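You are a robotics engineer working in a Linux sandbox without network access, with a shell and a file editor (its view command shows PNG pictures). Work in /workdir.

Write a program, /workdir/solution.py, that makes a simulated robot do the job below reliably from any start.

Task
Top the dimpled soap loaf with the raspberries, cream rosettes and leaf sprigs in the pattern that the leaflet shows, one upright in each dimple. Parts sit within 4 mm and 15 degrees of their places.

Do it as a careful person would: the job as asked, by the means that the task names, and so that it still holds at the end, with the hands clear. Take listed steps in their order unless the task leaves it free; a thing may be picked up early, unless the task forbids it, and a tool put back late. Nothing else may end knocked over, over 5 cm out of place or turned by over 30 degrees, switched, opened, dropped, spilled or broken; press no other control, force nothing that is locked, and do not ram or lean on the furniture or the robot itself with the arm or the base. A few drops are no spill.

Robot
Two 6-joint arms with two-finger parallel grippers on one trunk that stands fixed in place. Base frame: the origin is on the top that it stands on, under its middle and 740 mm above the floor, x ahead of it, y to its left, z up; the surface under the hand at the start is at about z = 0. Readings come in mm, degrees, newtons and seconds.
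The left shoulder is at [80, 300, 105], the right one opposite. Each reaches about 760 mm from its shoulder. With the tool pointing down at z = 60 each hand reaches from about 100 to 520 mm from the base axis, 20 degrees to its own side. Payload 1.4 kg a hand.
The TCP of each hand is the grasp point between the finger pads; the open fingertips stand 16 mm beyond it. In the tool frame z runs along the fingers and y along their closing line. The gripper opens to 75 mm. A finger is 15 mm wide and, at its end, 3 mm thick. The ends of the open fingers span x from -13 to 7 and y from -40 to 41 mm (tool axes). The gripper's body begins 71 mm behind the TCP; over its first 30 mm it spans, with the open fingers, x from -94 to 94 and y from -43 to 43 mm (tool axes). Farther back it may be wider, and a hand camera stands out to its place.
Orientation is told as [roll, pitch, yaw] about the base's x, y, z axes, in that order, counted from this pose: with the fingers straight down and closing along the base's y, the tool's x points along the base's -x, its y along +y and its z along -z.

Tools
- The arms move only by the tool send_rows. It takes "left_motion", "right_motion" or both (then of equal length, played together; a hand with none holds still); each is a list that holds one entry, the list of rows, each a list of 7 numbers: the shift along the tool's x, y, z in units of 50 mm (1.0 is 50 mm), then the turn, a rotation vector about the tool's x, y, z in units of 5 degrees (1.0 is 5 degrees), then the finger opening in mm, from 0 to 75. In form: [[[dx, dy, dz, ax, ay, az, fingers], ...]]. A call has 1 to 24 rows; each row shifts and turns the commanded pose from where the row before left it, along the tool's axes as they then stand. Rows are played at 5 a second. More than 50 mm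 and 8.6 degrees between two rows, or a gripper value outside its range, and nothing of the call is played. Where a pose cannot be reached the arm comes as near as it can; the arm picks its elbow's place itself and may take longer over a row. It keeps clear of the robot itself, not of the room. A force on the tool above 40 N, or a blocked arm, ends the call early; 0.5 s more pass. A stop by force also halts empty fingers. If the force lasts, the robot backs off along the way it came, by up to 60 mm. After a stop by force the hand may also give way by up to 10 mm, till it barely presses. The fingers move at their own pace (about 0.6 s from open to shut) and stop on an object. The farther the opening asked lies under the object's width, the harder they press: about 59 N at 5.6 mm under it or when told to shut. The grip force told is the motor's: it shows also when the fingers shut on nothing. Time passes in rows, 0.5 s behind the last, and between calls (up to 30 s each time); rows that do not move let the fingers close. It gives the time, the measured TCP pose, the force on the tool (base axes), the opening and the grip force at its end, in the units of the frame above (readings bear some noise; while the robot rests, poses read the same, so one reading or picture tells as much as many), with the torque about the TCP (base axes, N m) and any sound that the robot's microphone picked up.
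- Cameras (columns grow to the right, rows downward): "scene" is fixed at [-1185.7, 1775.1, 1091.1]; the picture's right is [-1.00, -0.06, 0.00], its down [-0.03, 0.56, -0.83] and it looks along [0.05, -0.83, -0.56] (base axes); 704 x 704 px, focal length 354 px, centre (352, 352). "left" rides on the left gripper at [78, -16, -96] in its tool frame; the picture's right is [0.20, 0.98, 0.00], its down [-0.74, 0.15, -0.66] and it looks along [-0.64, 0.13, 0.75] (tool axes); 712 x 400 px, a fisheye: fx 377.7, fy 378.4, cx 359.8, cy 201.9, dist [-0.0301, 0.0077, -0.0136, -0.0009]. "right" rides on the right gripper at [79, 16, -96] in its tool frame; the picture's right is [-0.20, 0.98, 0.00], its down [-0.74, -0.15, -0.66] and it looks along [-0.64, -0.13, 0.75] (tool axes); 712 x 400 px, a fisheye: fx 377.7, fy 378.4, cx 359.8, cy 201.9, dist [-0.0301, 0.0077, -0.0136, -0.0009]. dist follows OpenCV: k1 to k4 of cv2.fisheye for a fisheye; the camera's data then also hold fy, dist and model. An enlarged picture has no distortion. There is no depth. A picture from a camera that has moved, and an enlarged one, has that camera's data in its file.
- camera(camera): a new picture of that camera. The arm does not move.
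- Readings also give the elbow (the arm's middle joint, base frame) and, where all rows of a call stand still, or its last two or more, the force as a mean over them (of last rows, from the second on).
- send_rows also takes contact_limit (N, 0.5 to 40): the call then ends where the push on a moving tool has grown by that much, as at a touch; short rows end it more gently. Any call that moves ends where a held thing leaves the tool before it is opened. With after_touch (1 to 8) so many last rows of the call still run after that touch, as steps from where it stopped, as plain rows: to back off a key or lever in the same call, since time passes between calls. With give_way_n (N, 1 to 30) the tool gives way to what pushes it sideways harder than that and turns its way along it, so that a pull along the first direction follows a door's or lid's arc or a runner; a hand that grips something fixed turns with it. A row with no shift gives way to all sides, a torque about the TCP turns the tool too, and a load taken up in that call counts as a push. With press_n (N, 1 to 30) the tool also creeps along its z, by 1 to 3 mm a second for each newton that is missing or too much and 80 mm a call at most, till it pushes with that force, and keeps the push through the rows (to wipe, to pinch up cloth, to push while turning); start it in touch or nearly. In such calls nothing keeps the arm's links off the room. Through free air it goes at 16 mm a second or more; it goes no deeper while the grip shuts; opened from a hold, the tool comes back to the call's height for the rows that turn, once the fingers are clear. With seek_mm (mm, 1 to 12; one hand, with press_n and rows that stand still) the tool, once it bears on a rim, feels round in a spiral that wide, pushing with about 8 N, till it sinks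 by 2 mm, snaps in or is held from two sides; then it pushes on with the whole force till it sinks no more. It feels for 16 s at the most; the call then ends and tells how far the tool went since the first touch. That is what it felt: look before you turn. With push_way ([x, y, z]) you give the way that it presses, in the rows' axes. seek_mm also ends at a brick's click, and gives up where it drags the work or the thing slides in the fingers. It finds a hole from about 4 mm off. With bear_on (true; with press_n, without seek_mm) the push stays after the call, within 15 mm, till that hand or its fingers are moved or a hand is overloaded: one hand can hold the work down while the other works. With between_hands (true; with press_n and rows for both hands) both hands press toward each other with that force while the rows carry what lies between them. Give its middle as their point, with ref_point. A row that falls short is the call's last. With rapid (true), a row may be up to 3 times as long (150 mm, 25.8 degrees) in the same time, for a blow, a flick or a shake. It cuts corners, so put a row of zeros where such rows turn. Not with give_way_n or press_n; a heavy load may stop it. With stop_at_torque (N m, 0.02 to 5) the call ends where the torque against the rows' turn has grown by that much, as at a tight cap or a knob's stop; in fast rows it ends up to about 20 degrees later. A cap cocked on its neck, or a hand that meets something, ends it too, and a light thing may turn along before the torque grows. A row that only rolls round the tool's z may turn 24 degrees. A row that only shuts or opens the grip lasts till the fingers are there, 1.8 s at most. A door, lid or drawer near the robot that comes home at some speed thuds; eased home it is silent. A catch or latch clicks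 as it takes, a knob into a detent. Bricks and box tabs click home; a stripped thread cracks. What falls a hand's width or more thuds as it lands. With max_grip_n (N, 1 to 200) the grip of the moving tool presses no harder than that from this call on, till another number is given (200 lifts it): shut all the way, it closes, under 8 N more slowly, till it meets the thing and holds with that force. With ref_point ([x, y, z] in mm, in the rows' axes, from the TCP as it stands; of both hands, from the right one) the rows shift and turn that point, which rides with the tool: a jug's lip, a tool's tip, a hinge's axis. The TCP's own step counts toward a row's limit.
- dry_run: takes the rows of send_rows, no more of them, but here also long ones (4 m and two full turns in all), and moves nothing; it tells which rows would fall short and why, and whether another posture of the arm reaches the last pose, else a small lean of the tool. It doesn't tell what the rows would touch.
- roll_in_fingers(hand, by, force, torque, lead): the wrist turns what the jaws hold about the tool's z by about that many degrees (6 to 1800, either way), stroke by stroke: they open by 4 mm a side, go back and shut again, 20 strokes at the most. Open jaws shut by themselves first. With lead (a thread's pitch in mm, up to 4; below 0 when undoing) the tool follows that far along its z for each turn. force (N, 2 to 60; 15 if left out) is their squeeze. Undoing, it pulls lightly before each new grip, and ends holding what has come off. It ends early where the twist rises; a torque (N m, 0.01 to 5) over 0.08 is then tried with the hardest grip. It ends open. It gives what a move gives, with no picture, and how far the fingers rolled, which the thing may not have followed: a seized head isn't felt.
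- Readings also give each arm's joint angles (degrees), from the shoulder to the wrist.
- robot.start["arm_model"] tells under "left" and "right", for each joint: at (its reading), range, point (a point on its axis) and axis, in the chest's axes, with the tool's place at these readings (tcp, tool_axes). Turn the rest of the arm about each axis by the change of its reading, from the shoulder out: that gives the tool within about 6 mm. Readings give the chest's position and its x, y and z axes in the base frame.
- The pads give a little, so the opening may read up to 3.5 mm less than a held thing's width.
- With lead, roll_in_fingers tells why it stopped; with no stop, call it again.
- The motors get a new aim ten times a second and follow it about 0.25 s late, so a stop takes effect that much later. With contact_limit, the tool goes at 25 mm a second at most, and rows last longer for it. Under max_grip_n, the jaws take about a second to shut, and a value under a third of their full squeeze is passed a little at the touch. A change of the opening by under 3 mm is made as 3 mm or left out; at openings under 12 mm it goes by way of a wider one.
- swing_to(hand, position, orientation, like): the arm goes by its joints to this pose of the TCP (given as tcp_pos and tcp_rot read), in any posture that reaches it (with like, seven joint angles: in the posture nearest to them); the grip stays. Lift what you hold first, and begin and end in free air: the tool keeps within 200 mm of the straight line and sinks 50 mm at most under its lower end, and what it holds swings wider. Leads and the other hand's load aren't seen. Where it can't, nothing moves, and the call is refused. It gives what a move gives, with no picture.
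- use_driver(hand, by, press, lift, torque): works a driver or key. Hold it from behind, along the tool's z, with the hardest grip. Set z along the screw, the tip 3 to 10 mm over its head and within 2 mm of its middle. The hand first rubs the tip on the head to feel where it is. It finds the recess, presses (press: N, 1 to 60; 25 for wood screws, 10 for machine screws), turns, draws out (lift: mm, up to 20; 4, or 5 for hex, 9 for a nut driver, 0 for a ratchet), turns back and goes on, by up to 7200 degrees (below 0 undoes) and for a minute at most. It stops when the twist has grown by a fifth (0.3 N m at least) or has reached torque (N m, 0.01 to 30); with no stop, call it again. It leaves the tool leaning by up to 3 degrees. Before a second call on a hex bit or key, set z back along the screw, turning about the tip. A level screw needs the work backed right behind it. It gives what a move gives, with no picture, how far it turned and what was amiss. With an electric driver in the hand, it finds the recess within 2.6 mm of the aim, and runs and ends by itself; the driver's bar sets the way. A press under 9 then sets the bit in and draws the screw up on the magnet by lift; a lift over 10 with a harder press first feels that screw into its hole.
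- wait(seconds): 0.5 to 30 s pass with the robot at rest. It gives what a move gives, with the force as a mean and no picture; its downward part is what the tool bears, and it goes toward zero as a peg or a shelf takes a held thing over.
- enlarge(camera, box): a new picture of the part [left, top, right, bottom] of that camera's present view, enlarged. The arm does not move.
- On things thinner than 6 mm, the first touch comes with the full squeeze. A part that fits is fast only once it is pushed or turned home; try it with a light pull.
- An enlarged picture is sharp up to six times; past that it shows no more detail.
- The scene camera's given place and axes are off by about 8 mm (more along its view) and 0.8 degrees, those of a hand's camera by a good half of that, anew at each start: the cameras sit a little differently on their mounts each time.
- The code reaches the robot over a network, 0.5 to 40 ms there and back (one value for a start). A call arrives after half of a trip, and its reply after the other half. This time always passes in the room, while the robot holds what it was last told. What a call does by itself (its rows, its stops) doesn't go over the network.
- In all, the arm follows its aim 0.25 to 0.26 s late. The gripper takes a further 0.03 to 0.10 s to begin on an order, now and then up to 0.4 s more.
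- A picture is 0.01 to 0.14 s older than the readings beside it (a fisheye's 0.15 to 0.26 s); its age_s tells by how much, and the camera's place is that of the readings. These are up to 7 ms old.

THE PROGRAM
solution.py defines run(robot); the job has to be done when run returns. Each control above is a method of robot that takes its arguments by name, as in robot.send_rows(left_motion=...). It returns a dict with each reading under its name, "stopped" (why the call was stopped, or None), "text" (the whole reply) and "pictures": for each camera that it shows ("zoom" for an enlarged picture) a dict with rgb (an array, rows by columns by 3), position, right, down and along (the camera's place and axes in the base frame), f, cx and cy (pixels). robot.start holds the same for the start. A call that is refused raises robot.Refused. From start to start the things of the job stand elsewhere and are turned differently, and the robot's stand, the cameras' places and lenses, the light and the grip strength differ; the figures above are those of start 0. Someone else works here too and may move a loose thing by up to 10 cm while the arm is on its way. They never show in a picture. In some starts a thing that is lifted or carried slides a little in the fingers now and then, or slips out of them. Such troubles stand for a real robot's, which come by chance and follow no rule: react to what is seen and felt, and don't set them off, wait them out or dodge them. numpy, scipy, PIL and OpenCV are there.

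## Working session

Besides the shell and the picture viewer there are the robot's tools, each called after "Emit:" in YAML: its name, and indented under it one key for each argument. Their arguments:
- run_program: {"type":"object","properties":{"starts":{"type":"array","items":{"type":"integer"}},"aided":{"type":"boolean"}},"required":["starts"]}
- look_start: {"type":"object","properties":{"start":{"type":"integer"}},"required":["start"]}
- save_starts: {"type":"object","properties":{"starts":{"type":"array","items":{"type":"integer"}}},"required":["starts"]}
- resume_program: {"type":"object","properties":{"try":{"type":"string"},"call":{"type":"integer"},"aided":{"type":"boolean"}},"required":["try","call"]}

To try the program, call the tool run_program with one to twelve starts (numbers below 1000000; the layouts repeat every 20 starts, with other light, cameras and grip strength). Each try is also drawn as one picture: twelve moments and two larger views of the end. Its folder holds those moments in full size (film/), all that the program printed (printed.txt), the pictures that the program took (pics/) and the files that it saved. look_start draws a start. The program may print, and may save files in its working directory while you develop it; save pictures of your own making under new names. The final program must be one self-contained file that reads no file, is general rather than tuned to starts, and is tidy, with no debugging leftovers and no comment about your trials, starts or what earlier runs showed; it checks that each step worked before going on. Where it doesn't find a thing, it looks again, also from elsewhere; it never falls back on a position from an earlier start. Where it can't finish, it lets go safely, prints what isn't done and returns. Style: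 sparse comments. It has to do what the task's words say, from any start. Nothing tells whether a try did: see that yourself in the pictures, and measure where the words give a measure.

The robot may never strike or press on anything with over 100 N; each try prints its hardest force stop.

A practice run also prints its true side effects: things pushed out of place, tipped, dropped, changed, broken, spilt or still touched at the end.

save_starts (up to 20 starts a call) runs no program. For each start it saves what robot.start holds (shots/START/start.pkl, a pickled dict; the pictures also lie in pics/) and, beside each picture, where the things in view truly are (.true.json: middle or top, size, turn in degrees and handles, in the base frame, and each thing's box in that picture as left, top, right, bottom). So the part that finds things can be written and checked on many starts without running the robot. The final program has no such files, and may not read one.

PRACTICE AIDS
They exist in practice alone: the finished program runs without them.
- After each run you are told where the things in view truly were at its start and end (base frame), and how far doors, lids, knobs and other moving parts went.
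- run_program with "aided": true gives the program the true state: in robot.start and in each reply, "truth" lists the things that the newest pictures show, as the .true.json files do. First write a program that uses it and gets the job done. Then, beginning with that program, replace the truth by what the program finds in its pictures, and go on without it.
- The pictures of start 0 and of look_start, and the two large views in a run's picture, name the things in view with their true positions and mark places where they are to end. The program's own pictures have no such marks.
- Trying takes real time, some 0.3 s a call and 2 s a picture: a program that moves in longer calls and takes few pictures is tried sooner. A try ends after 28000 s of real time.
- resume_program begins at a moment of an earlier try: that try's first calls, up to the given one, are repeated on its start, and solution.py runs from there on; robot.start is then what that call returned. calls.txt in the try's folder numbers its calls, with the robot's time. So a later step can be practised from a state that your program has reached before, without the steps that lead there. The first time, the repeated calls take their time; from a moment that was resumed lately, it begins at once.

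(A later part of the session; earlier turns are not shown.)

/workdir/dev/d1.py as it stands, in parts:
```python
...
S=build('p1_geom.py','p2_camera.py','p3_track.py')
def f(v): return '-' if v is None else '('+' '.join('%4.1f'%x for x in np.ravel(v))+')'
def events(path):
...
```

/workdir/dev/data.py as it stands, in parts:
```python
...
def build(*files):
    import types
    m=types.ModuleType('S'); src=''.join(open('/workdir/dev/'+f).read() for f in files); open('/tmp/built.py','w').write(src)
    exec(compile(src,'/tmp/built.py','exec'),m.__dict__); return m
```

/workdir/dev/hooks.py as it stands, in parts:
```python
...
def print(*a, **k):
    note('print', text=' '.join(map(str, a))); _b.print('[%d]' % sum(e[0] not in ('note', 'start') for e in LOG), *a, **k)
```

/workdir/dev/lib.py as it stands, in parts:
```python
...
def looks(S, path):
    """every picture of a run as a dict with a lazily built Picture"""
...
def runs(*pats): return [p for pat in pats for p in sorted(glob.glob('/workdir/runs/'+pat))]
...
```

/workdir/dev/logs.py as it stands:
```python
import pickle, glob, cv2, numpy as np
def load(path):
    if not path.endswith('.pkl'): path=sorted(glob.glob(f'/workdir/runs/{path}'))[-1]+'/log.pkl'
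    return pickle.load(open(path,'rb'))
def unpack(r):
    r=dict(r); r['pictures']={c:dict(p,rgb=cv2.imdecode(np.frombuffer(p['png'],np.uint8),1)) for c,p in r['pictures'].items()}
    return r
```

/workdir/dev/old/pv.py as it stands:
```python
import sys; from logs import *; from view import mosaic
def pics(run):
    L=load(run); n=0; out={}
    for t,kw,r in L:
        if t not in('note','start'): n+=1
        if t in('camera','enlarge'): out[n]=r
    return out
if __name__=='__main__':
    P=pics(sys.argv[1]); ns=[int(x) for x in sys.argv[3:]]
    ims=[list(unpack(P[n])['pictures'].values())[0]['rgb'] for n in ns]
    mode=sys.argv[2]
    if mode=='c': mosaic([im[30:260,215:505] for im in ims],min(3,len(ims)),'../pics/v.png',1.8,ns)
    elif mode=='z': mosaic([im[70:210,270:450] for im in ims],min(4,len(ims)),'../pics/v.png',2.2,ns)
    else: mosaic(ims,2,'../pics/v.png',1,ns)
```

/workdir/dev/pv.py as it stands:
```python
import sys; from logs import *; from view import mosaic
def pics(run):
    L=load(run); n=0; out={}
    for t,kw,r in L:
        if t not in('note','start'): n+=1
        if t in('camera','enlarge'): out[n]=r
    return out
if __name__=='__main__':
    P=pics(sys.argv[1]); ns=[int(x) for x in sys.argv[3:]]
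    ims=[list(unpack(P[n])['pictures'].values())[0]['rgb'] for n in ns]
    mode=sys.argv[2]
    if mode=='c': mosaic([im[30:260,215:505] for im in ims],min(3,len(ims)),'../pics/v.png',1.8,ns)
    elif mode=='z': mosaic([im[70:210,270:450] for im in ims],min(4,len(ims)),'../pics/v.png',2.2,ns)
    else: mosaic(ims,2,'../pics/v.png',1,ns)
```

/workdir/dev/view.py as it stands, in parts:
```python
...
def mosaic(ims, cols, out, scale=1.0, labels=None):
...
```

```bash
cd /workdir/dev; python - <<'E'
from logs import *
L=load('012_start9'); n=0
for t,kw,r in L:
    if t not in('note','start'): n+=1
    if n in (71,73,77,82,88,93) and t=='camera':
        print(n)
        for x in r.get('truth',[]): print('   ',{k:v for k,v in x.items() if k!='box'})
E
python pv.py 012_start9 c 71 73 77 88 90 93
```

```text
71
    {'name': 'dimpled soap loaf', 'centre': [331.0, 53.0, 44.0], 'size': [332.0, 108.0, 87.0], 'yaw': -88.0, 'tilt': 0, 'foot_top_z': [0.0, 87.0]}
    {'name': 'raspberry embed', 'centre': [270.0, 352.0, 14.0], 'size': [21.0, 21.0, 20.0], 'yaw': 139.0, 'tilt': 0, 'foot_top_z': [4.0, 24.0]}
    {'name': 'raspberry embed', 'centre': [371.0, 286.0, 14.0], 'size': [21.0, 21.0, 20.0], 'yaw': 70.0, 'tilt': 0, 'foot_top_z': [4.0, 24.0]}
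    {'name': 'raspberry embed', 'centre': [271.0, 290.0, 14.0], 'size': [21.0, 21.0, 20.0], 'yaw': 5.0, 'tilt': 0, 'foot_top_z': [4.0, 24.0]}
    {'name': 'raspberry embed', 'centre': [315.0, 383.0, 14.0], 'size': [21.0, 21.0, 20.0], 'yaw': 52.0, 'tilt': 0, 'foot_top_z': [4.0, 24.0]}
    {'name': 'raspberry embed', 'centre': [316.0, 337.0, 14.0], 'size': [21.0, 21.0, 20.0], 'yaw': 99.0, 'tilt': 0, 'foot_top_z': [4.0, 24.0]}
    {'name': 'raspberry embed', 'centre': [317.0, 291.0, 14.0], 'size': [21.0, 21.0, 20.0], 'yaw': 146.0, 'tilt': 0, 'foot_top_z': [4.0, 24.0]}
    {'name': 'raspberry embed', 'centre': [361.0, 384.0, 14.0], 'size': [21.0, 21.0, 20.0], 'yaw': -167.0, 'tilt': 0, 'foot_top_z': [4.0, 24.0]}
    {'name': 'raspberry embed', 'centre': [362.0, 338.0, 14.0], 'size': [21.0, 21.0, 20.0], 'yaw': -120.0, 'tilt': 0, 'foot_top_z': [4.0, 24.0]}
    {'name': 'cream rosette', 'centre': [273.0, -199.0, 15.0], 'size': [22.0, 20.0, 21.0], 'yaw': -90.0, 'tilt': 0, 'foot_top_z': [4.0, 26.0]}
    {'name': 'cream rosette', 'centre': [273.0, -245.0, 15.0], 'size': [22.0, 20.0, 21.0], 'yaw': -43.0, 'tilt': 0, 'foot_top_z': [4.0, 26.0]}
    {'name': 'cream rosette', 'centre': [273.0, -291.0, 15.0], 'size': [22.0, 20.0, 21.0], 'yaw': 4.0, 'tilt': 0, 'foot_top_z': [4.0, 26.0]}
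    {'name': 'cream rosette', 'centre': [319.0, -199.0, 15.0], 'size': [22.0, 20.0, 21.0], 'yaw': 51.0, 'tilt': 0, 'foot_top_z': [4.0, 26.0]}
    {'name': 'cream rosette', 'centre': [319.0, -245.0, 15.0], 'size': [22.0, 20.0, 21.0], 'yaw': 98.0, 'tilt': 0, 'foot_top_z': [4.0, 26.0]}
    {'name': 'cream rosette', 'centre': [319.0, -291.0, 15.0], 'size': [22.0, 20.0, 21.0], 'yaw': 145.0, 'tilt': 0, 'foot_top_z': [4.0, 26.0]}
    {'name': 'leaf sprig', 'centre': [365.0, -199.0, 17.0], 'size': [21.0, 21.0, 26.0], 'yaw': -90.0, 'tilt': 0, 'foot_top_z': [4.0, 30.0]}
73
    {'name': 'dimpled soap loaf', 'centre': [331.0, 53.0, 44.0], 'size': [332.0, 108.0, 87.0], 'yaw': -88.0, 'tilt': 0, 'foot_top_z': [0.0, 87.0]}
    {'name': 'raspberry embed', 'centre': [270.0, 352.0, 14.0], 'size': [21.0, 21.0, 20.0], 'yaw': 139.0, 'tilt': 0, 'foot_top_z': [4.0, 24.0]}
    {'name': 'raspberry embed', 'centre': [371.0, 286.0, 14.0], 'size': [21.0, 21.0, 20.0], 'yaw': 70.0, 'tilt': 0, 'foot_top_z': [4.0, 24.0]}
    {'name': 'raspberry embed', 'centre': [271.0, 290.0, 14.0], 'size': [21.0, 21.0, 20.0], 'yaw': 5.0, 'tilt': 0, 'foot_top_z': [4.0, 24.0]}
    {'name': 'raspberry embed', 'centre': [315.0, 383.0, 14.0], 'size': [21.0, 21.0, 20.0], 'yaw': 52.0, 'tilt': 0, 'foot_top_z': [4.0, 24.0]}
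    {'name': 'raspberry embed', 'centre': [316.0, 337.0, 14.0], 'size': [21.0, 21.0, 20.0], 'yaw': 99.0, 'tilt': 0, 'foot_top_z': [4.0, 24.0]}
    {'name': 'raspberry embed', 'centre': [317.0, 291.0, 14.0], 'size': [21.0, 21.0, 20.0], 'yaw': 146.0, 'tilt': 0, 'foot_top_z': [4.0, 24.0]}
    {'name': 'raspberry embed', 'centre': [361.0, 384.0, 14.0], 'size': [21.0, 21.0, 20.0], 'yaw': -167.0, 'tilt': 0, 'foot_top_z': [4.0, 24.0]}
    {'name': 'raspberry embed', 'centre': [362.0, 338.0, 14.0], 'size': [21.0, 21.0, 20.0], 'yaw': -120.0, 'tilt': 0, 'foot_top_z': [4.0, 24.0]}
    {'name': 'cream rosette', 'centre': [273.0, -199.0, 15.0], 'size': [22.0, 20.0, 21.0], 'yaw': -90.0, 'tilt': 0, 'foot_top_z': [4.0, 26.0]}
    {'name': 'cream rosette', 'centre': [273.0, -245.0, 15.0], 'size': [22.0, 20.0, 21.0], 'yaw': -43.0, 'tilt': 0, 'foot_top_z': [4.0, 26.0]}
    {'name': 'cream rosette', 'centre': [273.0, -291.0, 15.0], 'size': [22.0, 20.0, 21.0], 'yaw': 4.0, 'tilt': 0, 'foot_top_z': [4.0, 26.0]}
    {'name': 'cream rosette', 'centre': [319.0, -199.0, 15.0], 'size': [22.0, 20.0, 21.0], 'yaw': 51.0, 'tilt': 0, 'foot_top_z': [4.0, 26.0]}
    {'name': 'cream rosette', 'centre': [319.0, -245.0, 15.0], 'size': [22.0, 20.0, 21.0], 'yaw': 98.0, 'tilt': 0, 'foot_top_z': [4.0, 26.0]}
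    {'name': 'cream rosette', 'centre': [319.0, -291.0, 15.0], 'size': [22.0, 20.0, 21.0], 'yaw': 145.0, 'tilt': 0, 'foot_top_z': [4.0, 26.0]}
    {'name': 'leaf sprig', 'centre': [365.0, -199.0, 17.0], 'size': [21.0, 21.0, 26.0], 'yaw': -90.0, 'tilt': 0, 'foot_top_z': [4.0, 30.0]}
77
    {'name': 'dimpled soap loaf', 'centre': [331.0, 53.0, 44.0], 'size': [332.0, 108.0, 87.0], 'yaw': -88.0, 'tilt': 0, 'foot_top_z': [0.0, 87.0]}
    {'name': 'raspberry embed', 'centre': [270.0, 352.0, 14.0], 'size': [21.0, 21.0, 20.0], 'yaw': 139.0, 'tilt': 0, 'foot_top_z': [4.0, 24.0]}
    {'name': 'raspberry embed', 'centre': [371.0, 286.0, 14.0], 'size': [21.0, 21.0, 20.0], 'yaw': 70.0, 'tilt': 0, 'foot_top_z': [4.0, 24.0]}
    {'name': 'raspberry embed', 'centre': [272.0, 290.0, 14.0], 'size': [21.0, 21.0, 20.0], 'yaw': 14.0, 'tilt': 1, 'foot_top_z': [4.0, 24.0]}
    {'name': 'raspberry embed', 'centre': [315.0, 383.0, 14.0], 'size': [21.0, 21.0, 20.0], 'yaw': 52.0, 'tilt': 0, 'foot_top_z': [4.0, 24.0]}
    {'name': 'raspberry embed', 'centre': [316.0, 337.0, 14.0], 'size': [21.0, 21.0, 20.0], 'yaw': 99.0, 'tilt': 0, 'foot_top_z': [4.0, 24.0]}
    {'name': 'raspberry embed', 'centre': [317.0, 291.0, 14.0], 'size': [21.0, 21.0, 20.0], 'yaw': 146.0, 'tilt': 0, 'foot_top_z': [4.0, 24.0]}
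    {'name': 'raspberry embed', 'centre': [361.0, 384.0, 14.0], 'size': [21.0, 21.0, 20.0], 'yaw': -167.0, 'tilt': 0, 'foot_top_z': [4.0, 24.0]}
    {'name': 'raspberry embed', 'centre': [362.0, 338.0, 14.0], 'size': [21.0, 21.0, 20.0], 'yaw': -120.0, 'tilt': 0, 'foot_top_z': [4.0, 24.0]}
    {'name': 'cream rosette', 'centre': [273.0, -199.0, 15.0], 'size': [22.0, 20.0, 21.0], 'yaw': -90.0, 'tilt': 0, 'foot_top_z': [4.0, 26.0]}
    {'name': 'cream rosette', 'centre': [273.0, -245.0, 15.0], 'size': [22.0, 20.0, 21.0], 'yaw': -43.0, 'tilt': 0, 'foot_top_z': [4.0, 26.0]}
    {'name': 'cream rosette', 'centre': [273.0, -291.0, 15.0], 'size': [22.0, 20.0, 21.0], 'yaw': 4.0, 'tilt': 0, 'foot_top_z': [4.0, 26.0]}
    {'name': 'cream rosette', 'centre': [319.0, -199.0, 15.0], 'size': [22.0, 20.0, 21.0], 'yaw': 51.0, 'tilt': 0, 'foot_top_z': [4.0, 26.0]}
    {'name': 'cream rosette', 'centre': [319.0, -245.0, 15.0], 'size': [22.0, 20.0, 21.0], 'yaw': 98.0, 'tilt': 0, 'foot_top_z': [4.0, 26.0]}
    {'name': 'cream rosette', 'centre': [319.0, -291.0, 15.0], 'size': [22.0, 20.0, 21.0], 'yaw': 145.0, 'tilt': 0, 'foot_top_z': [4.0, 26.0]}
    {'name': 'leaf sprig', 'centre': [365.0, -199.0, 17.0], 'size': [21.0, 21.0, 26.0], 'yaw': -90.0, 'tilt': 0, 'foot_top_z': [4.0, 30.0]}
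82
    {'name': 'dimpled soap loaf', 'centre': [331.0, 53.0, 44.0], 'size': [332.0, 108.0, 87.0], 'yaw': -88.0, 'tilt': 0, 'foot_top_z': [0.0, 87.0]}
    {'name': 'raspberry embed', 'centre': [270.0, 352.0, 14.0], 'size': [21.0, 21.0, 20.0], 'yaw': 139.0, 'tilt': 0, 'foot_top_z': [4.0, 24.0]}
    {'name': 'raspberry embed', 'centre': [371.0, 286.0, 14.0], 'size': [21.0, 21.0, 20.0], 'yaw': 70.0, 'tilt': 0, 'foot_top_z': [4.0, 24.0]}
    {'name': 'raspberry embed', 'centre': [273.0, 290.0, 14.0], 'size': [21.0, 21.0, 20.0], 'yaw': 15.0, 'tilt': 0, 'foot_top_z': [4.0, 24.0]}
    {'name': 'raspberry embed', 'centre': [315.0, 383.0, 14.0], 'size': [21.0, 21.0, 20.0], 'yaw': 52.0, 'tilt': 0, 'foot_top_z': [4.0, 24.0]}
    {'name': 'raspberry embed', 'centre': [316.0, 337.0, 14.0], 'size': [21.0, 21.0, 20.0], 'yaw': 99.0, 'tilt': 0, 'foot_top_z': [4.0, 24.0]}
    {'name': 'raspberry embed', 'centre': [317.0, 291.0, 14.0], 'size': [21.0, 21.0, 20.0], 'yaw': 146.0, 'tilt': 0, 'foot_top_z': [4.0, 24.0]}
    {'name': 'raspberry embed', 'centre': [361.0, 384.0, 14.0], 'size': [21.0, 21.0, 20.0], 'yaw': -167.0, 'tilt': 0, 'foot_top_z': [4.0, 24.0]}
    {'name': 'raspberry embed', 'centre': [362.0, 338.0, 14.0], 'size': [21.0, 21.0, 20.0], 'yaw': -120.0, 'tilt': 0, 'foot_top_z': [4.0, 24.0]}
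    {'name': 'cream rosette', 'centre': [273.0, -199.0, 15.0], 'size': [22.0, 20.0, 21.0], 'yaw': -90.0, 'tilt': 0, 'foot_top_z': [4.0, 26.0]}
    {'name': 'cream rosette', 'centre': [273.0, -245.0, 15.0], 'size': [22.0, 20.0, 21.0], 'yaw': -43.0, 'tilt': 0, 'foot_top_z': [4.0, 26.0]}
    {'name': 'cream rosette', 'centre': [273.0, -291.0, 15.0], 'size': [22.0, 20.0, 21.0], 'yaw': 4.0, 'tilt': 0, 'foot_top_z': [4.0, 26.0]}
    {'name': 'cream rosette', 'centre': [319.0, -199.0, 15.0], 'size': [22.0, 20.0, 21.0], 'yaw': 51.0, 'tilt': 0, 'foot_top_z': [4.0, 26.0]}
    {'name': 'cream rosette', 'centre': [319.0, -245.0, 15.0], 'size': [22.0, 20.0, 21.0], 'yaw': 98.0, 'tilt': 0, 'foot_top_z': [4.0, 26.0]}
    {'name': 'cream rosette', 'centre': [319.0, -291.0, 15.0], 'size': [22.0, 20.0, 21.0], 'yaw': 145.0, 'tilt': 0, 'foot_top_z': [4.0, 26.0]}
    {'name': 'leaf sprig', 'centre': [365.0, -199.0, 17.0], 'size': [21.0, 21.0, 26.0], 'yaw': -90.0, 'tilt': 0, 'foot_top_z': [4.0, 30.0]}
93
    {'name': 'dimpled soap loaf', 'centre': [331.0, 53.0, 44.0], 'size': [332.0, 108.0, 87.0], 'yaw': -88.0, 'tilt': 0, 'foot_top_z': [0.0, 87.0]}
    {'name': 'raspberry embed', 'centre': [270.0, 352.0, 14.0], 'size': [21.0, 21.0, 20.0], 'yaw': 139.0, 'tilt': 0, 'foot_top_z': [4.0, 24.0]}
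    {'name': 'raspberry embed', 'centre': [371.0, 286.0, 14.0], 'size': [21.0, 21.0, 20.0], 'yaw': 70.0, 'tilt': 0, 'foot_top_z': [4.0, 24.0]}
    {'name': 'raspberry embed', 'centre': [273.0, 290.0, 14.0], 'size': [21.0, 21.0, 20.0], 'yaw': 17.0, 'tilt': 0, 'foot_top_z': [4.0, 24.0]}
    {'name': 'raspberry embed', 'centre': [315.0, 383.0, 14.0], 'size': [21.0, 21.0, 20.0], 'yaw': 52.0, 'tilt': 0, 'foot_top_z': [4.0, 24.0]}
    {'name': 'raspberry embed', 'centre': [316.0, 337.0, 14.0], 'size': [21.0, 21.0, 20.0], 'yaw': 99.0, 'tilt': 0, 'foot_top_z': [4.0, 24.0]}
    {'name': 'raspberry embed', 'centre': [317.0, 291.0, 14.0], 'size': [21.0, 21.0, 20.0], 'yaw': 146.0, 'tilt': 0, 'foot_top_z': [4.0, 24.0]}
    {'name': 'raspberry embed', 'centre': [361.0, 384.0, 14.0], 'size': [21.0, 21.0, 20.0], 'yaw': -167.0, 'tilt': 0, 'foot_top_z': [4.0, 24.0]}
    {'name': 'raspberry embed', 'centre': [362.0, 338.0, 14.0], 'size': [21.0, 21.0, 20.0], 'yaw': -120.0, 'tilt': 0, 'foot_top_z': [4.0, 24.0]}
    {'name': 'cream rosette', 'centre': [273.0, -199.0, 15.0], 'size': [22.0, 20.0, 21.0], 'yaw': -90.0, 'tilt': 0, 'foot_top_z': [4.0, 26.0]}
    {'name': 'cream rosette', 'centre': [273.0, -245.0, 15.0], 'size': [22.0, 20.0, 21.0], 'yaw': -43.0, 'tilt': 0, 'foot_top_z': [4.0, 26.0]}
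    {'name': 'cream rosette', 'centre': [273.0, -291.0, 15.0], 'size': [22.0, 20.0, 21.0], 'yaw': 4.0, 'tilt': 0, 'foot_top_z': [4.0, 26.0]}
    {'name': 'cream rosette', 'centre': [319.0, -199.0, 15.0], 'size': [22.0, 20.0, 21.0], 'yaw': 51.0, 'tilt': 0, 'foot_top_z': [4.0, 26.0]}
    {'name': 'cream rosette', 'centre': [319.0, -245.0, 15.0], 'size': [22.0, 20.0, 21.0], 'yaw': 98.0, 'tilt': 0, 'foot_top_z': [4.0, 26.0]}
    {'name': 'cream rosette', 'centre': [319.0, -291.0, 15.0], 'size': [22.0, 20.0, 21.0], 'yaw': 145.0, 'tilt': 0, 'foot_top_z': [4.0, 26.0]}
    {'name': 'leaf sprig', 'centre': [365.0, -199.0, 17.0], 'size': [21.0, 21.0, 26.0], 'yaw': -90.0, 'tilt': 0, 'foot_top_z': [4.0, 30.0]}Traceback (most recent call last):
  File "/workdir/dev/pv.py", line 10, in <module>
    ims=[list(unpack(P[n])['pictures'].values())[0]['rgb'] for n in ns]
                     ~^^^
KeyError: 88
```

```bash
cd /workdir/dev; grep camera ../runs/012_start9/calls.txt | awk '$1>68 && $1<120 {printf $1" "}'; python pv.py 012_start9 c 71 73 77 89 91 93 || python pv.py 012_start9 c 71 73 77 93
```

```text
69 71 73 77 82 84 87 89 93 98 101 104 106 108 110 114 Traceback (most recent call last):
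  File "/workdir/dev/pv.py", line 10, in <module>
    ims=[list(unpack(P[n])['pictures'].values())[0]['rgb'] for n in ns]
                     ~^^^
KeyError: 91
```

View /workdir/pics/v.png

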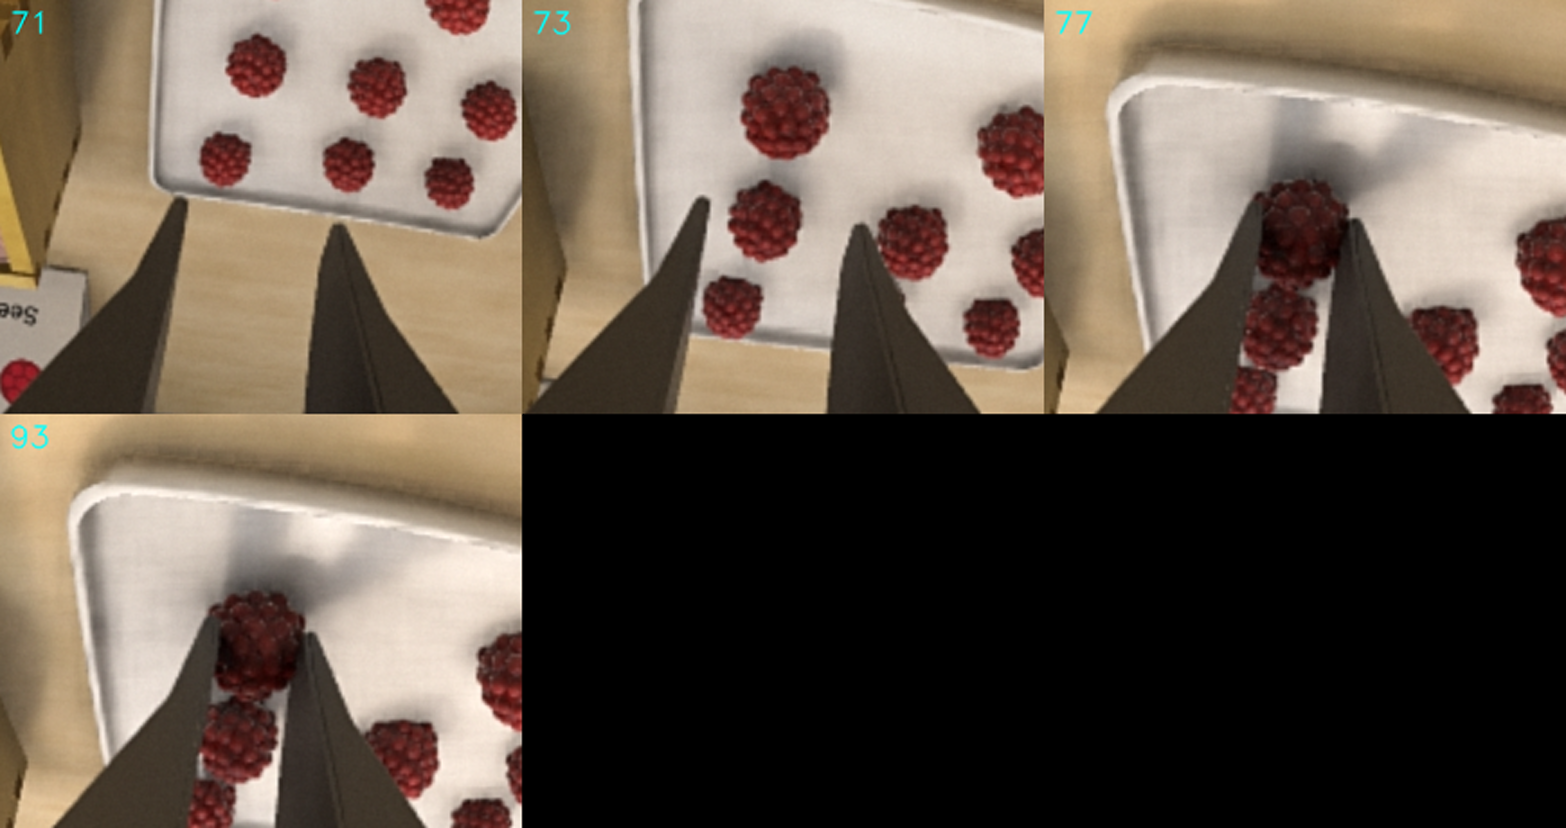

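```bash
cd /workdir/dev; grep -n "GRASP_Z" old/p7_job.py | head; ls -ld --time-style=full-iso ../runs/009_* ../runs/012_* | awk '{print $7,$9}' | cut -c1-8,19-; tail -qn1 ../runs/009_*/printed.txt; python - <<'E'
from d1 import *
for path in sorted(glob.glob('/workdir/runs/012_start[572]')):
    print(path)
    for c in events(path):
        if 'gp' not in c: continue
        print(c['n'],c['side'][0],'RWL'[c['kind']],'t%.0f'%(np.arcsin(-c['grasp'][2,0])/S.DEG),'z%.1f'%(c['gp'][2,3]-4),'w',c['w'],c['force'],'chk',[None if v is None else round(v,1) for v in c['chk']],'tz',[round(e[2],1) for w,e,t,p,_ in c['inh']],'end',c.get('end') and c['end'][1:],*[m[-10:] for m in c['msg']])
E
```

```text
6:GRASP_Z = 6.5, 6.5, 6.5
279:            grip = inv(grasp_pose(GRASP_Z[part.kind] * UP, 0, tilt))
09:08:25 ../runs/009_start0
09:09:45 ../runs/009_start1
09:09:20 ../runs/009_start13
09:06:53 ../runs/009_start16
09:07:17 ../runs/009_start2
08:50:25 ../runs/009_start5
08:59:49 ../runs/009_start7
08:59:13 ../runs/009_start9
10:35:54 ../runs/012_start2
10:52:58 ../runs/012_start5
11:11:13 ../runs/012_start7
10:15:51 ../runs/012_start9
[412] real 1347 s, cpu 25 s, 1012 entries
[465] real 1396 s, cpu 29 s, 1115 entries
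[450] real 1402 s, cpu 29 s, 1089 entries
[412] real 1226 s, cpu 24 s, 1008 entries
[401] real 1292 s, cpu 27 s, 985 entries
[73] real 303 s, cpu 7 s, 159 entries
[246] real 808 s, cpu 24 s, 602 entries
[234] real 761 s, cpu 19 s, 564 entries
/workdir/runs/012_start2
73 l R t-0 z6.0 w 18.8 5.9 chk [np.float64(0.3), np.float64(0.1)] tz [np.float64(0.9), np.float64(-2.9), np.float64(-2.1)] end (83.0, 0)
97 l R t-0 z5.5 w 18.8 5.9 chk [np.float64(0.6), np.float64(0.6)] tz [np.float64(1.0), np.float64(-3.2), np.float64(-4.0)] end (83.0, 0)
120 l R t-0 z6.4 w 18.8 5.7 chk [np.float64(0.9), np.float64(0.8)] tz [np.float64(0.4), np.float64(-2.1), np.float64(-1.1)] end (83.0, 0)
142 l R t-0 z5.8 w 18.8 5.8 chk [np.float64(0.7), np.float64(-0.1)] tz [np.float64(0.9), np.float64(-3.2), np.float64(-3.1)] end (83.0, 0)
179 l R t-0 z4.8 w 19.8 4.9 chk [np.float64(0.8), np.float64(0.6)] tz [np.float64(-0.3), np.float64(-2.3), np.float64(-2.5)] end (83.0, 0)
209 l R t-0 z5.7 w 18.5 4.1 chk [np.float64(-0.3), np.float64(0.1)] tz [np.float64(-0.2), np.float64(-3.6), np.float64(-4.2)] end (83.0, 0)
242 l R t-0 z5.3 w 18.8 6.1 chk [np.float64(0.5), np.float64(0.4)] tz [np.float64(0.9), np.float64(-3.1), np.float64(-2.9)] end (83.0, 0)
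276 l R t-0 z6.5 w 19.8 5.5 chk [np.float64(0.4), np.float64(0.2)] tz [np.float64(-0.3), np.float64(-1.7), np.float64(-1.9)] end (83.0, 0)
297 l W t28 z10.1 w 19.8 6.1 chk [np.float64(-0.4), np.float64(1.3)] tz [np.float64(3.7), np.float64(2.7)] end (86.0, 18)
317 l W t10 z5.0 w 19.8 6.7 chk [np.float64(-0.2), np.float64(0.1)] tz [np.float64(-2.4), np.float64(-2.1)] end (84.0, 0)
351 r W t10 z6.9 w 19.8 3.6 chk [np.float64(0.2), np.float64(-0.2)] tz [np.float64(-1.5), np.float64(-1.7)] end (84.0, 0)
378 r W t10 z6.6 w 19.1 6.6 chk [np.float64(0.1), np.float64(-0.0)] tz [np.float64(-1.5), np.float64(-2.5)] end (84.0, 0)
398 r W t-0 z4.9 w 19.8 2.8 chk [np.float64(0.3), np.float64(0.1)] tz [np.float64(-3.1), np.float64(-2.1)] end (84.0, 0)
442 r W t10 z6.7 w 19.1 7.0 chk [np.float64(-0.5), np.float64(-0.3)] tz [np.float64(-2.9), np.float64(-2.6)] end (84.0, 0)
472 l L t20 z6.8 w 20.1 2.4 chk [np.float64(0.2), np.float64(0.2)] tz [np.float64(-2.7), np.float64(-3.0)] end (87.0, 12)  its place
510 r L t20 z7.5 w 19.8 6.0 chk [np.float64(-0.1), None] tz [np.float64(-3.3), np.float64(-2.8)] end (86.0, 0)  its place
549 r L t10 z6.7 w 19.8 2.7 chk [np.float64(-0.1), np.float64(-0.2)] tz [] end (84.0, 0)
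571 r L t10 z6.3 w 18.8 4.0 chk [] tz [] end None  clear way  clear way  clear way  clear way
/workdir/runs/012_start5
89 r R t20 z10.4 w 17.8 8.1 chk [] tz [np.float64(1.6)] end None SLIP
106 r R t20 z7.6 w 18.6 4.8 chk [np.float64(0.2), np.float64(0.3)] tz [np.float64(0.4), np.float64(-1.8), np.float64(-1.7)] end (83.0, 0)
130 r R t20 z9.6 w 17.4 2.5 chk [np.float64(1.1), np.float64(1.3)] tz [np.float64(0.5), np.float64(-3.2), np.float64(-2.8)] end (86.0, 20)
172 r R t10 z5.8 w 18.7 6.8 chk [np.float64(-0.1), np.float64(0.0)] tz [np.float64(0.2), np.float64(-3.0), np.float64(-3.0)] end (83.0, 0)
197 r R t10 z6.9 w 19.7 2.9 chk [] tz [np.float64(0.6)] end None SLIP
213 r R t10 z9.8 w 17.3 4.2 chk [] tz [np.float64(0.3)] end None SLIP
230 r R t10 z6.3 w 18.7 5.9 chk [np.float64(0.1), np.float64(0.2), np.float64(0.2), np.float64(0.0)] tz [np.float64(0.0), np.float64(-0.0), np.float64(-1.1), np.float64(-3.0), np.float64(-3.2)] end (83.0, 0)
264 r R t10 z12.9 w 14.7 4.7 chk [] tz [np.float64(0.3)] end None SLIP
284 r R t10 z4.2 w 18.9 5.7 chk [np.float64(-0.4), np.float64(-0.4)] tz [np.float64(-0.3), np.float64(-3.9), np.float64(-4.6)] end (83.0, 0)
321 r R t10 z7.6 w 18.2 4.6 chk [np.float64(-0.4), np.float64(-0.2)] tz [np.float64(0.1), np.float64(-4.0), np.float64(-3.9)] end (83.0, 0)
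351 r R t10 z7.2 w 17.9 4.7 chk [np.float64(0.1), np.float64(0.3)] tz [np.float64(-0.3), np.float64(-3.5), np.float64(-3.3)] end (83.0, 0)
385 l R t10 z6.5 w 18.9 3.6 chk [np.float64(0.4), np.float64(0.3)] tz [np.float64(0.0), np.float64(-3.6), np.float64(-3.3)] end (83.0, 0)
412 r W t10 z9.8 w 18.4 5.4 chk [np.float64(-0.3), np.float64(-0.2)] tz [np.float64(1.7), np.float64(-3.8), np.float64(-3.6)] end (84.0, 0)
454 r W t10 z8.1 w 18.2 6.3 chk [np.float64(-0.1), np.float64(0.0)] tz [np.float64(-0.1), np.float64(-3.4), np.float64(-3.8)] end (84.0, 0)
488 r W t10 z6.7 w 20.0 4.2 chk [np.float64(-0.3), np.float64(-0.5)] tz [np.float64(0.7), np.float64(-2.8), np.float64(-2.4)] end (85.0, 11)
525 r W t20 z7.7 w 19.2 5.6 chk [np.float64(-0.1), np.float64(-0.1)] tz [np.float64(0.8), np.float64(-2.8), np.float64(-2.4)] end (86.0, 12)
562 r W t20 z8.5 w 18.2 5.4 chk [np.float64(-0.1), np.float64(-0.4)] tz [np.float64(0.8), np.float64(-3.1), np.float64(-2.4)] end (86.0, 13)  its place
614 r W t28 z9.8 w 18.7 6.1 chk [np.float64(-0.1), np.float64(0.3)] tz [np.float64(0.5), np.float64(-2.0), np.float64(-0.8)] end (84.0, 0)
653 r L t20 z10.0 w 18.9 7.0 chk [np.float64(0.5), np.float64(0.6)] tz [np.float64(0.5), np.float64(-1.4), np.float64(-0.6)] end (86.0, 0)
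676 r L t28 z9.4 w 18.9 5.9 chk [np.float64(0.0), None] tz [np.float64(1.0)] end (83.0, 0)  its place
703 r L t28 z9.5 w 19.8 5.8 chk [np.float64(-0.3), np.float64(-0.3)] tz [np.float64(-0.0)] end (85.0, 11)
725 r L t28 z11.0 w 19.8 6.3 chk [np.float64(-0.3), np.float64(0.3)] tz [np.float64(-0.0)] end (83.0, 0)
768 r L t28 z12.4 w 17.8 3.6 chk [None, None] tz [] end (83.0, 0)  its place
/workdir/runs/012_start7
73 l R t-10 z7.2 w 19.4 6.9 chk [] tz [np.float64(0.3)] end None SLIP
87 l R t-10 z6.4 w 18.6 7.4 chk [np.float64(0.5), np.float64(0.5)] tz [np.float64(0.3), np.float64(-2.1), np.float64(-2.3)] end (83.0, 0)
112 l R t-10 z8.2 w 17.7 5.5 chk [np.float64(0.1), np.float64(0.4)] tz [np.float64(0.4), np.float64(-3.6), np.float64(-3.2)] end None SLIP
165 l R t-0 z5.2 w 19.7 6.2 chk [np.float64(0.5), np.float64(-0.1)] tz [np.float64(0.4), np.float64(-2.6), np.float64(-13.0)] end (83.0, 0)
213 l R t-0 z6.5 w 18.3 6.5 chk [] tz [np.float64(0.0)] end None SLIP
247 l R t-0 z6.2 w 18.8 6.0 chk [np.float64(0.8), np.float64(0.8)] tz [np.float64(0.5), np.float64(-3.0), np.float64(-1.9)] end (83.0, 0)
292 l R t10 z6.6 w 18.3 3.6 chk [np.float64(0.4), np.float64(0.5)] tz [np.float64(0.0), np.float64(-3.3), np.float64(-3.5)] end (83.0, 0)
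349 l R t-0 z1.0 w 20.0 6.5 chk [np.float64(0.7), np.float64(0.7)] tz [np.float64(0.6), np.float64(-2.8), np.float64(-2.8)] end (83.0, 0)
402 l R t-0 z5.4 w 20.3 3.6 chk [np.float64(0.7), np.float64(0.3)] tz [np.float64(0.3), np.float64(-2.4), np.float64(-2.1)] end (83.0, 0)
444 l R t-0 z5.8 w 18.8 5.2 chk [np.float64(-0.1), np.float64(0.2)] tz [np.float64(0.3), np.float64(-2.2), np.float64(-1.9)] end (83.0, 0)
495 l W t20 z8.2 w 19.4 4.6 chk [] tz [np.float64(1.5)] end None SLIP
530 l W t28 z8.0 w 18.8 6.9 chk [] tz [np.float64(0.5)] end None SLIP
568 l W t28 z8.9 w 18.3 6.7 chk [np.float64(0.5), np.float64(0.5)] tz [np.float64(0.5), np.float64(-3.3), np.float64(-2.9)] end (85.0, 11) fell short
639 r W t10 z7.1 w 19.1 6.6 chk [np.float64(0.3), np.float64(-0.0)] tz [np.float64(0.5), np.float64(-1.7), np.float64(-1.8)] end (84.0, 0) fell short
697 r W t10 z6.0 w 18.8 6.1 chk [np.float64(0.2), np.float64(0.0)] tz [np.float64(0.5), np.float64(-3.3), np.float64(-2.2)] end (86.0, 13)
755 r W t-0 z6.1 w 20.0 5.3 chk [np.float64(0.2), np.float64(-0.0)] tz [np.float64(0.3), np.float64(-1.8), np.float64(-1.1)] end (84.0, 0)
857 r W t-0 z6.5 w 18.8 6.8 chk [np.float64(-0.2), np.float64(0.2)] tz [np.float64(0.5), np.float64(-2.6), np.float64(-2.4)] end (84.0, 0) fell short
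```

```bash
cd /workdir/dev; python - <<'E'
from d1 import *
for path in sorted(glob.glob('/workdir/runs/012_start[572]')):
    print(path)
    for c in events(path):
        if 'gp' not in c or len(c['inh'])<2: continue
        print(c['n'],c['side'][0],'RWL'[c['kind']],'t%.0f'%(np.arcsin(-c['grasp'][2,0])/S.DEG),' '.join(w[0]+f(e)+str(t) for w,e,t,p,_ in c['inh'][:1]+c['inh'][-2:]),' '.join(('' if ok else 'X')+f(e) for ok,e in c['low'][:2]),c.get('end') and c['end'][1:])
E
```

```text
/workdir/runs/012_start2
73 l R t-0 m( 0.8  0.8  0.9)0 c( 0.1  0.9 -2.9)2 p(-0.1  0.7 -2.1)1 (-0.1 -0.3  1.6) (83.0, 0)
97 l R t-0 m( 0.4  0.2  1.0)0 c( 0.8 -1.1 -3.2)8 p( 0.5 -0.0 -4.0)8 X(-0.0 -0.2  3.2) (-0.2 -0.5  1.5) (83.0, 0)
120 l R t-0 m( 0.1  0.9  0.4)1 c(-1.4 -0.2 -2.1)2 p(-0.8 -0.5 -1.1)1 (-0.1  0.0  1.5) (83.0, 0)
142 l R t-0 m(-0.0  1.6  0.9)3 c( 0.7  0.5 -3.2)3 p( 0.7  1.0 -3.1)3 X( 0.8  0.0  2.4) X( 0.9  0.1  2.3) (83.0, 0)
179 l R t-0 m(-0.2  1.4 -0.3)0 c(-0.3 -0.1 -2.3)1 p(-0.5 -0.5 -2.5)1 X(-0.3  0.3  2.0) X( 1.0  0.3  2.0) (83.0, 0)
209 l R t-0 m(-0.3  0.4 -0.2)2 c( 1.0 -0.7 -3.6)2 p( 0.7 -0.7 -4.2)2 X( 0.5  0.6  3.6) X(-0.1  0.3  3.4) (83.0, 0)
242 l R t-0 m( 0.4  0.3  0.9)0 c(-0.2 -0.5 -3.1)6 p(-0.2 -0.7 -2.9)6 X( 0.4  0.1  3.0) X( 0.3 -0.3  2.1) (83.0, 0)
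276 l R t-0 m(-0.2  0.8 -0.3)0 c(-0.4 -0.3 -1.7)1 p(-0.8  0.0 -1.9)1 ( 0.3 -0.1  0.0) (83.0, 0)
297 l W t28 c(-6.9  0.1  3.7)1 c(-6.9  0.1  3.7)1 p(-5.3  0.6  2.7)2 (-0.2 -0.3  0.5) (86.0, 18)
317 l W t10 c(-0.0  0.0 -2.4)6 c(-0.0  0.0 -2.4)6 p(-0.1 -0.9 -2.1)6 X(-0.2 -0.3  2.6) X( 0.7  0.2  3.0) (84.0, 0)
351 r W t10 c(-0.3 -0.5 -1.5)2 c(-0.3 -0.5 -1.5)2 p( 0.5 -0.5 -1.7)2 ( 0.2  0.3  1.7) (84.0, 0)
378 r W t10 c(-0.0 -0.2 -1.5)0 c(-0.0 -0.2 -1.5)0 p(-0.2  0.2 -2.5)0 (-0.4  0.2  1.6) (84.0, 0)
398 r W t-0 c( 0.4 -0.6 -3.1)1 c( 0.4 -0.6 -3.1)1 p( 0.3 -1.0 -2.1)0 X( 0.2  0.3  1.9) X( 0.3  0.1  1.8) (84.0, 0)
442 r W t10 c( 0.6 -0.6 -2.9)1 c( 0.6 -0.6 -2.9)1 p( 0.5 -0.4 -2.6)1 X(-0.3 -0.5  2.5) X( 0.2 -0.3  2.0) (84.0, 0)
472 l L t20 c( 1.5 -0.6 -2.7)0 c( 1.5 -0.6 -2.7)0 p( 1.6 -0.3 -3.0)1 X(-0.1 -0.1  2.0) X( 0.1  0.2  2.1) (87.0, 12)
510 r L t20 c(-0.4  0.7 -3.3)3 c(-0.4  0.7 -3.3)3 p( 0.3  0.0 -2.8)3 X( 0.8  0.5  2.2) X( 0.2 -0.1  2.3) (86.0, 0)
/workdir/runs/012_start5
106 r R t20 m(-0.4 -0.4  0.4)4 c(-0.2  0.5 -1.8)5 p(-0.0 -0.2 -1.7)5 ( 0.8  0.0  1.4) (83.0, 0)
130 r R t20 m( 3.5  0.6  0.5)0 c( 4.6  0.3 -3.2)0 p( 5.2  0.5 -2.8)1 X( 0.5  0.5  7.4) X( 1.6 -0.2  5.4) (86.0, 20)
172 r R t10 m(-0.1  0.4  0.2)0 c( 1.2  0.1 -3.0)1 p( 0.8  0.8 -3.0)1 ( 0.3  0.5  1.3) (83.0, 0)
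230 r R t10 m( 0.7  0.3  0.0)0 c( 0.5  0.8 -3.0)1 p( 0.8  0.4 -3.2)0 (-0.3 -0.4  1.1) (83.0, 0)
284 r R t10 m(-1.3  0.1 -0.3)1 c(-0.0  0.1 -3.9)1 p( 1.6  0.2 -4.6)1 X(-0.2 -0.1  3.1) X( 0.5  0.1  3.4) (83.0, 0)
321 r R t10 m( 0.2  0.2  0.1)0 c( 1.1  0.2 -4.0)1 p( 0.8  0.1 -3.9)1 X(-0.1  0.0  3.1) X( 0.3  0.1  3.0) (83.0, 0)
351 r R t10 m( 0.6 -0.5 -0.3)0 c(-0.1 -1.1 -3.5)1 p( 0.6  0.2 -3.3)0 X(-0.2  0.0  2.8) X(-0.1  0.5  2.6) (83.0, 0)
385 l R t10 m(-0.9  0.1  0.0)1 c( 0.1  0.0 -3.6)1 p( 0.2 -0.4 -3.3)1 ( 0.1 -0.1  1.5) (83.0, 0)
412 r W t10 m( 2.2  0.7  1.7)1 c( 0.5  0.6 -3.8)1 p( 0.4 -0.2 -3.6)0 X( 0.2  0.9  3.9) X( 0.4 -0.1  3.5) (84.0, 0)
454 r W t10 m(-0.3  0.6 -0.1)0 c(-0.1  0.4 -3.4)1 p( 0.5  0.3 -3.8)0 X( 0.0  0.1  3.3) X( 0.7  0.3  2.9) (84.0, 0)
488 r W t10 m(-0.4  0.6  0.7)2 c( 0.6  0.1 -2.8)2 p( 0.6  0.5 -2.4)2 X( 1.0 -0.1  3.4) X( 1.0 -0.1  1.8) (85.0, 11)
525 r W t20 m(-0.2  0.4  0.8)0 c( 1.9  1.3 -2.8)1 p( 0.7  0.1 -2.4)0 X(-0.3  0.5  2.3) X( 0.4 -0.1  2.3) (86.0, 12)
562 r W t20 m( 1.2 -0.1  0.8)0 c( 1.0  1.9 -3.1)1 p( 2.1  0.9 -2.4)0 X(-1.0 -0.2  2.6) X( 0.0  0.0  2.5) (86.0, 13)
614 r W t28 m( 0.4  0.5  0.5)2 c( 0.9  0.6 -2.0)0 p( 1.3 -0.8 -0.8)1 X( 2.1 -2.2  4.3) ( 0.1 -0.3  0.9) (84.0, 0)
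653 r L t20 m( 2.5  0.5  0.5)1 c( 0.3  0.5 -1.4)1 p(-0.6  0.1 -0.6)0 (-0.4  0.3  0.4) (86.0, 0)
/workdir/runs/012_start7
87 l R t-10 m( 0.2  1.1  0.3)0 c(-0.5 -0.4 -2.1)1 p(-0.3 -0.2 -2.3)1 (-0.4  0.6  1.4) (83.0, 0)
112 l R t-10 m(-2.6  0.6  0.4)0 c(-0.3 -0.8 -3.6)2 p( 0.7 -0.1 -3.2)2 X(-0.1 -0.2  3.1) X(-0.1  0.6  3.0) None
165 l R t-0 m(-1.1  0.7  0.4)0 c(-0.1  0.4 -2.6)2 p( 2.8  2.9 -13.0)0 (-0.3  0.4  0.9) (83.0, 0)
247 l R t-0 m( 0.5  0.7  0.5)1 c( 0.3  0.1 -3.0)1 p( 0.3  0.1 -1.9)0 (-0.0  0.1  1.2) (83.0, 0)
292 l R t10 m( 0.4 -0.2  0.0)0 c( 1.3 -0.2 -3.3)1 p( 1.4 -0.1 -3.5)1 X(-0.0  0.4  2.5) X(-0.4  0.5  2.5) (83.0, 0)
349 l R t-0 m(-1.7 -0.2  0.6)0 c(-0.2 -0.3 -2.8)0 p( 0.4 -0.2 -2.8)1 X(-0.3  0.3  2.2) X(-0.3  0.2  3.3) (83.0, 0)
402 l R t-0 m(-0.5  0.3  0.3)0 c( 0.1 -0.7 -2.4)1 p( 0.0 -0.3 -2.1)1 ( 0.1  0.2  1.2) (83.0, 0)
444 l R t-0 m( 0.5  1.2  0.3)1 c(-1.0 -1.1 -2.2)9 p(-1.2 -1.2 -1.9)9 X( 0.2 -0.7  2.5) ( 0.8 -0.6  0.8) (83.0, 0)
568 l W t28 m( 1.0  0.7  0.5)0 c(-0.3  0.6 -3.3)1 p( 0.1  1.2 -2.9)1 X( 0.4 -0.6  2.5) X( 0.7 -0.7  2.6) (85.0, 11)
639 r W t10 m(-0.4  0.0  0.5)1 c( 0.8 -2.2 -1.7)1 p( 0.6 -0.9 -1.8)0 X(-1.0 -0.3  2.3) X( 0.3 -0.3  4.1) (84.0, 0)
697 r W t10 m(-0.0  0.4  0.5)1 c( 1.1 -0.3 -3.3)0 p( 1.0 -1.0 -2.2)0 X(-1.8  0.3  2.6) X(-0.6  0.3  3.0) (86.0, 13)
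755 r W t-0 m( 0.0  0.2  0.3)0 c( 0.7 -0.1 -1.8)1 p( 0.1 -0.3 -1.1)0 X(-0.5 -0.0  1.9) X( 0.1  0.7  3.1) (84.0, 0)
857 r W t-0 m( 0.0 -0.5  0.5)1 c( 0.5 -1.3 -2.6)1 p( 0.1 -0.4 -2.4)1 X( 0.4 -0.1  2.4) X( 0.9 -0.2  2.2) (84.0, 0)
```

```bash
cd /workdir/dev; python - <<'E'
from lib import *; from view import mosaic
S=build('p1_geom.py','p2_camera.py','p3_track.py')
ims=[];names=[]
for d in looks(S,runs('012_start2')[0]):
    if d['held'] is not None and (97<d['n']<115 or 209<d['n']<235):
        d['pic'](); ims.append(d['rgb'][90:200,290:420]); names.append('%d %s w%.1f'%(d['n'],d['where'].split('<')[1][:5],d['w']))
mosaic(ims,3,'../pics/v.png',3.5,names)
E
```

```text
(no output)
```

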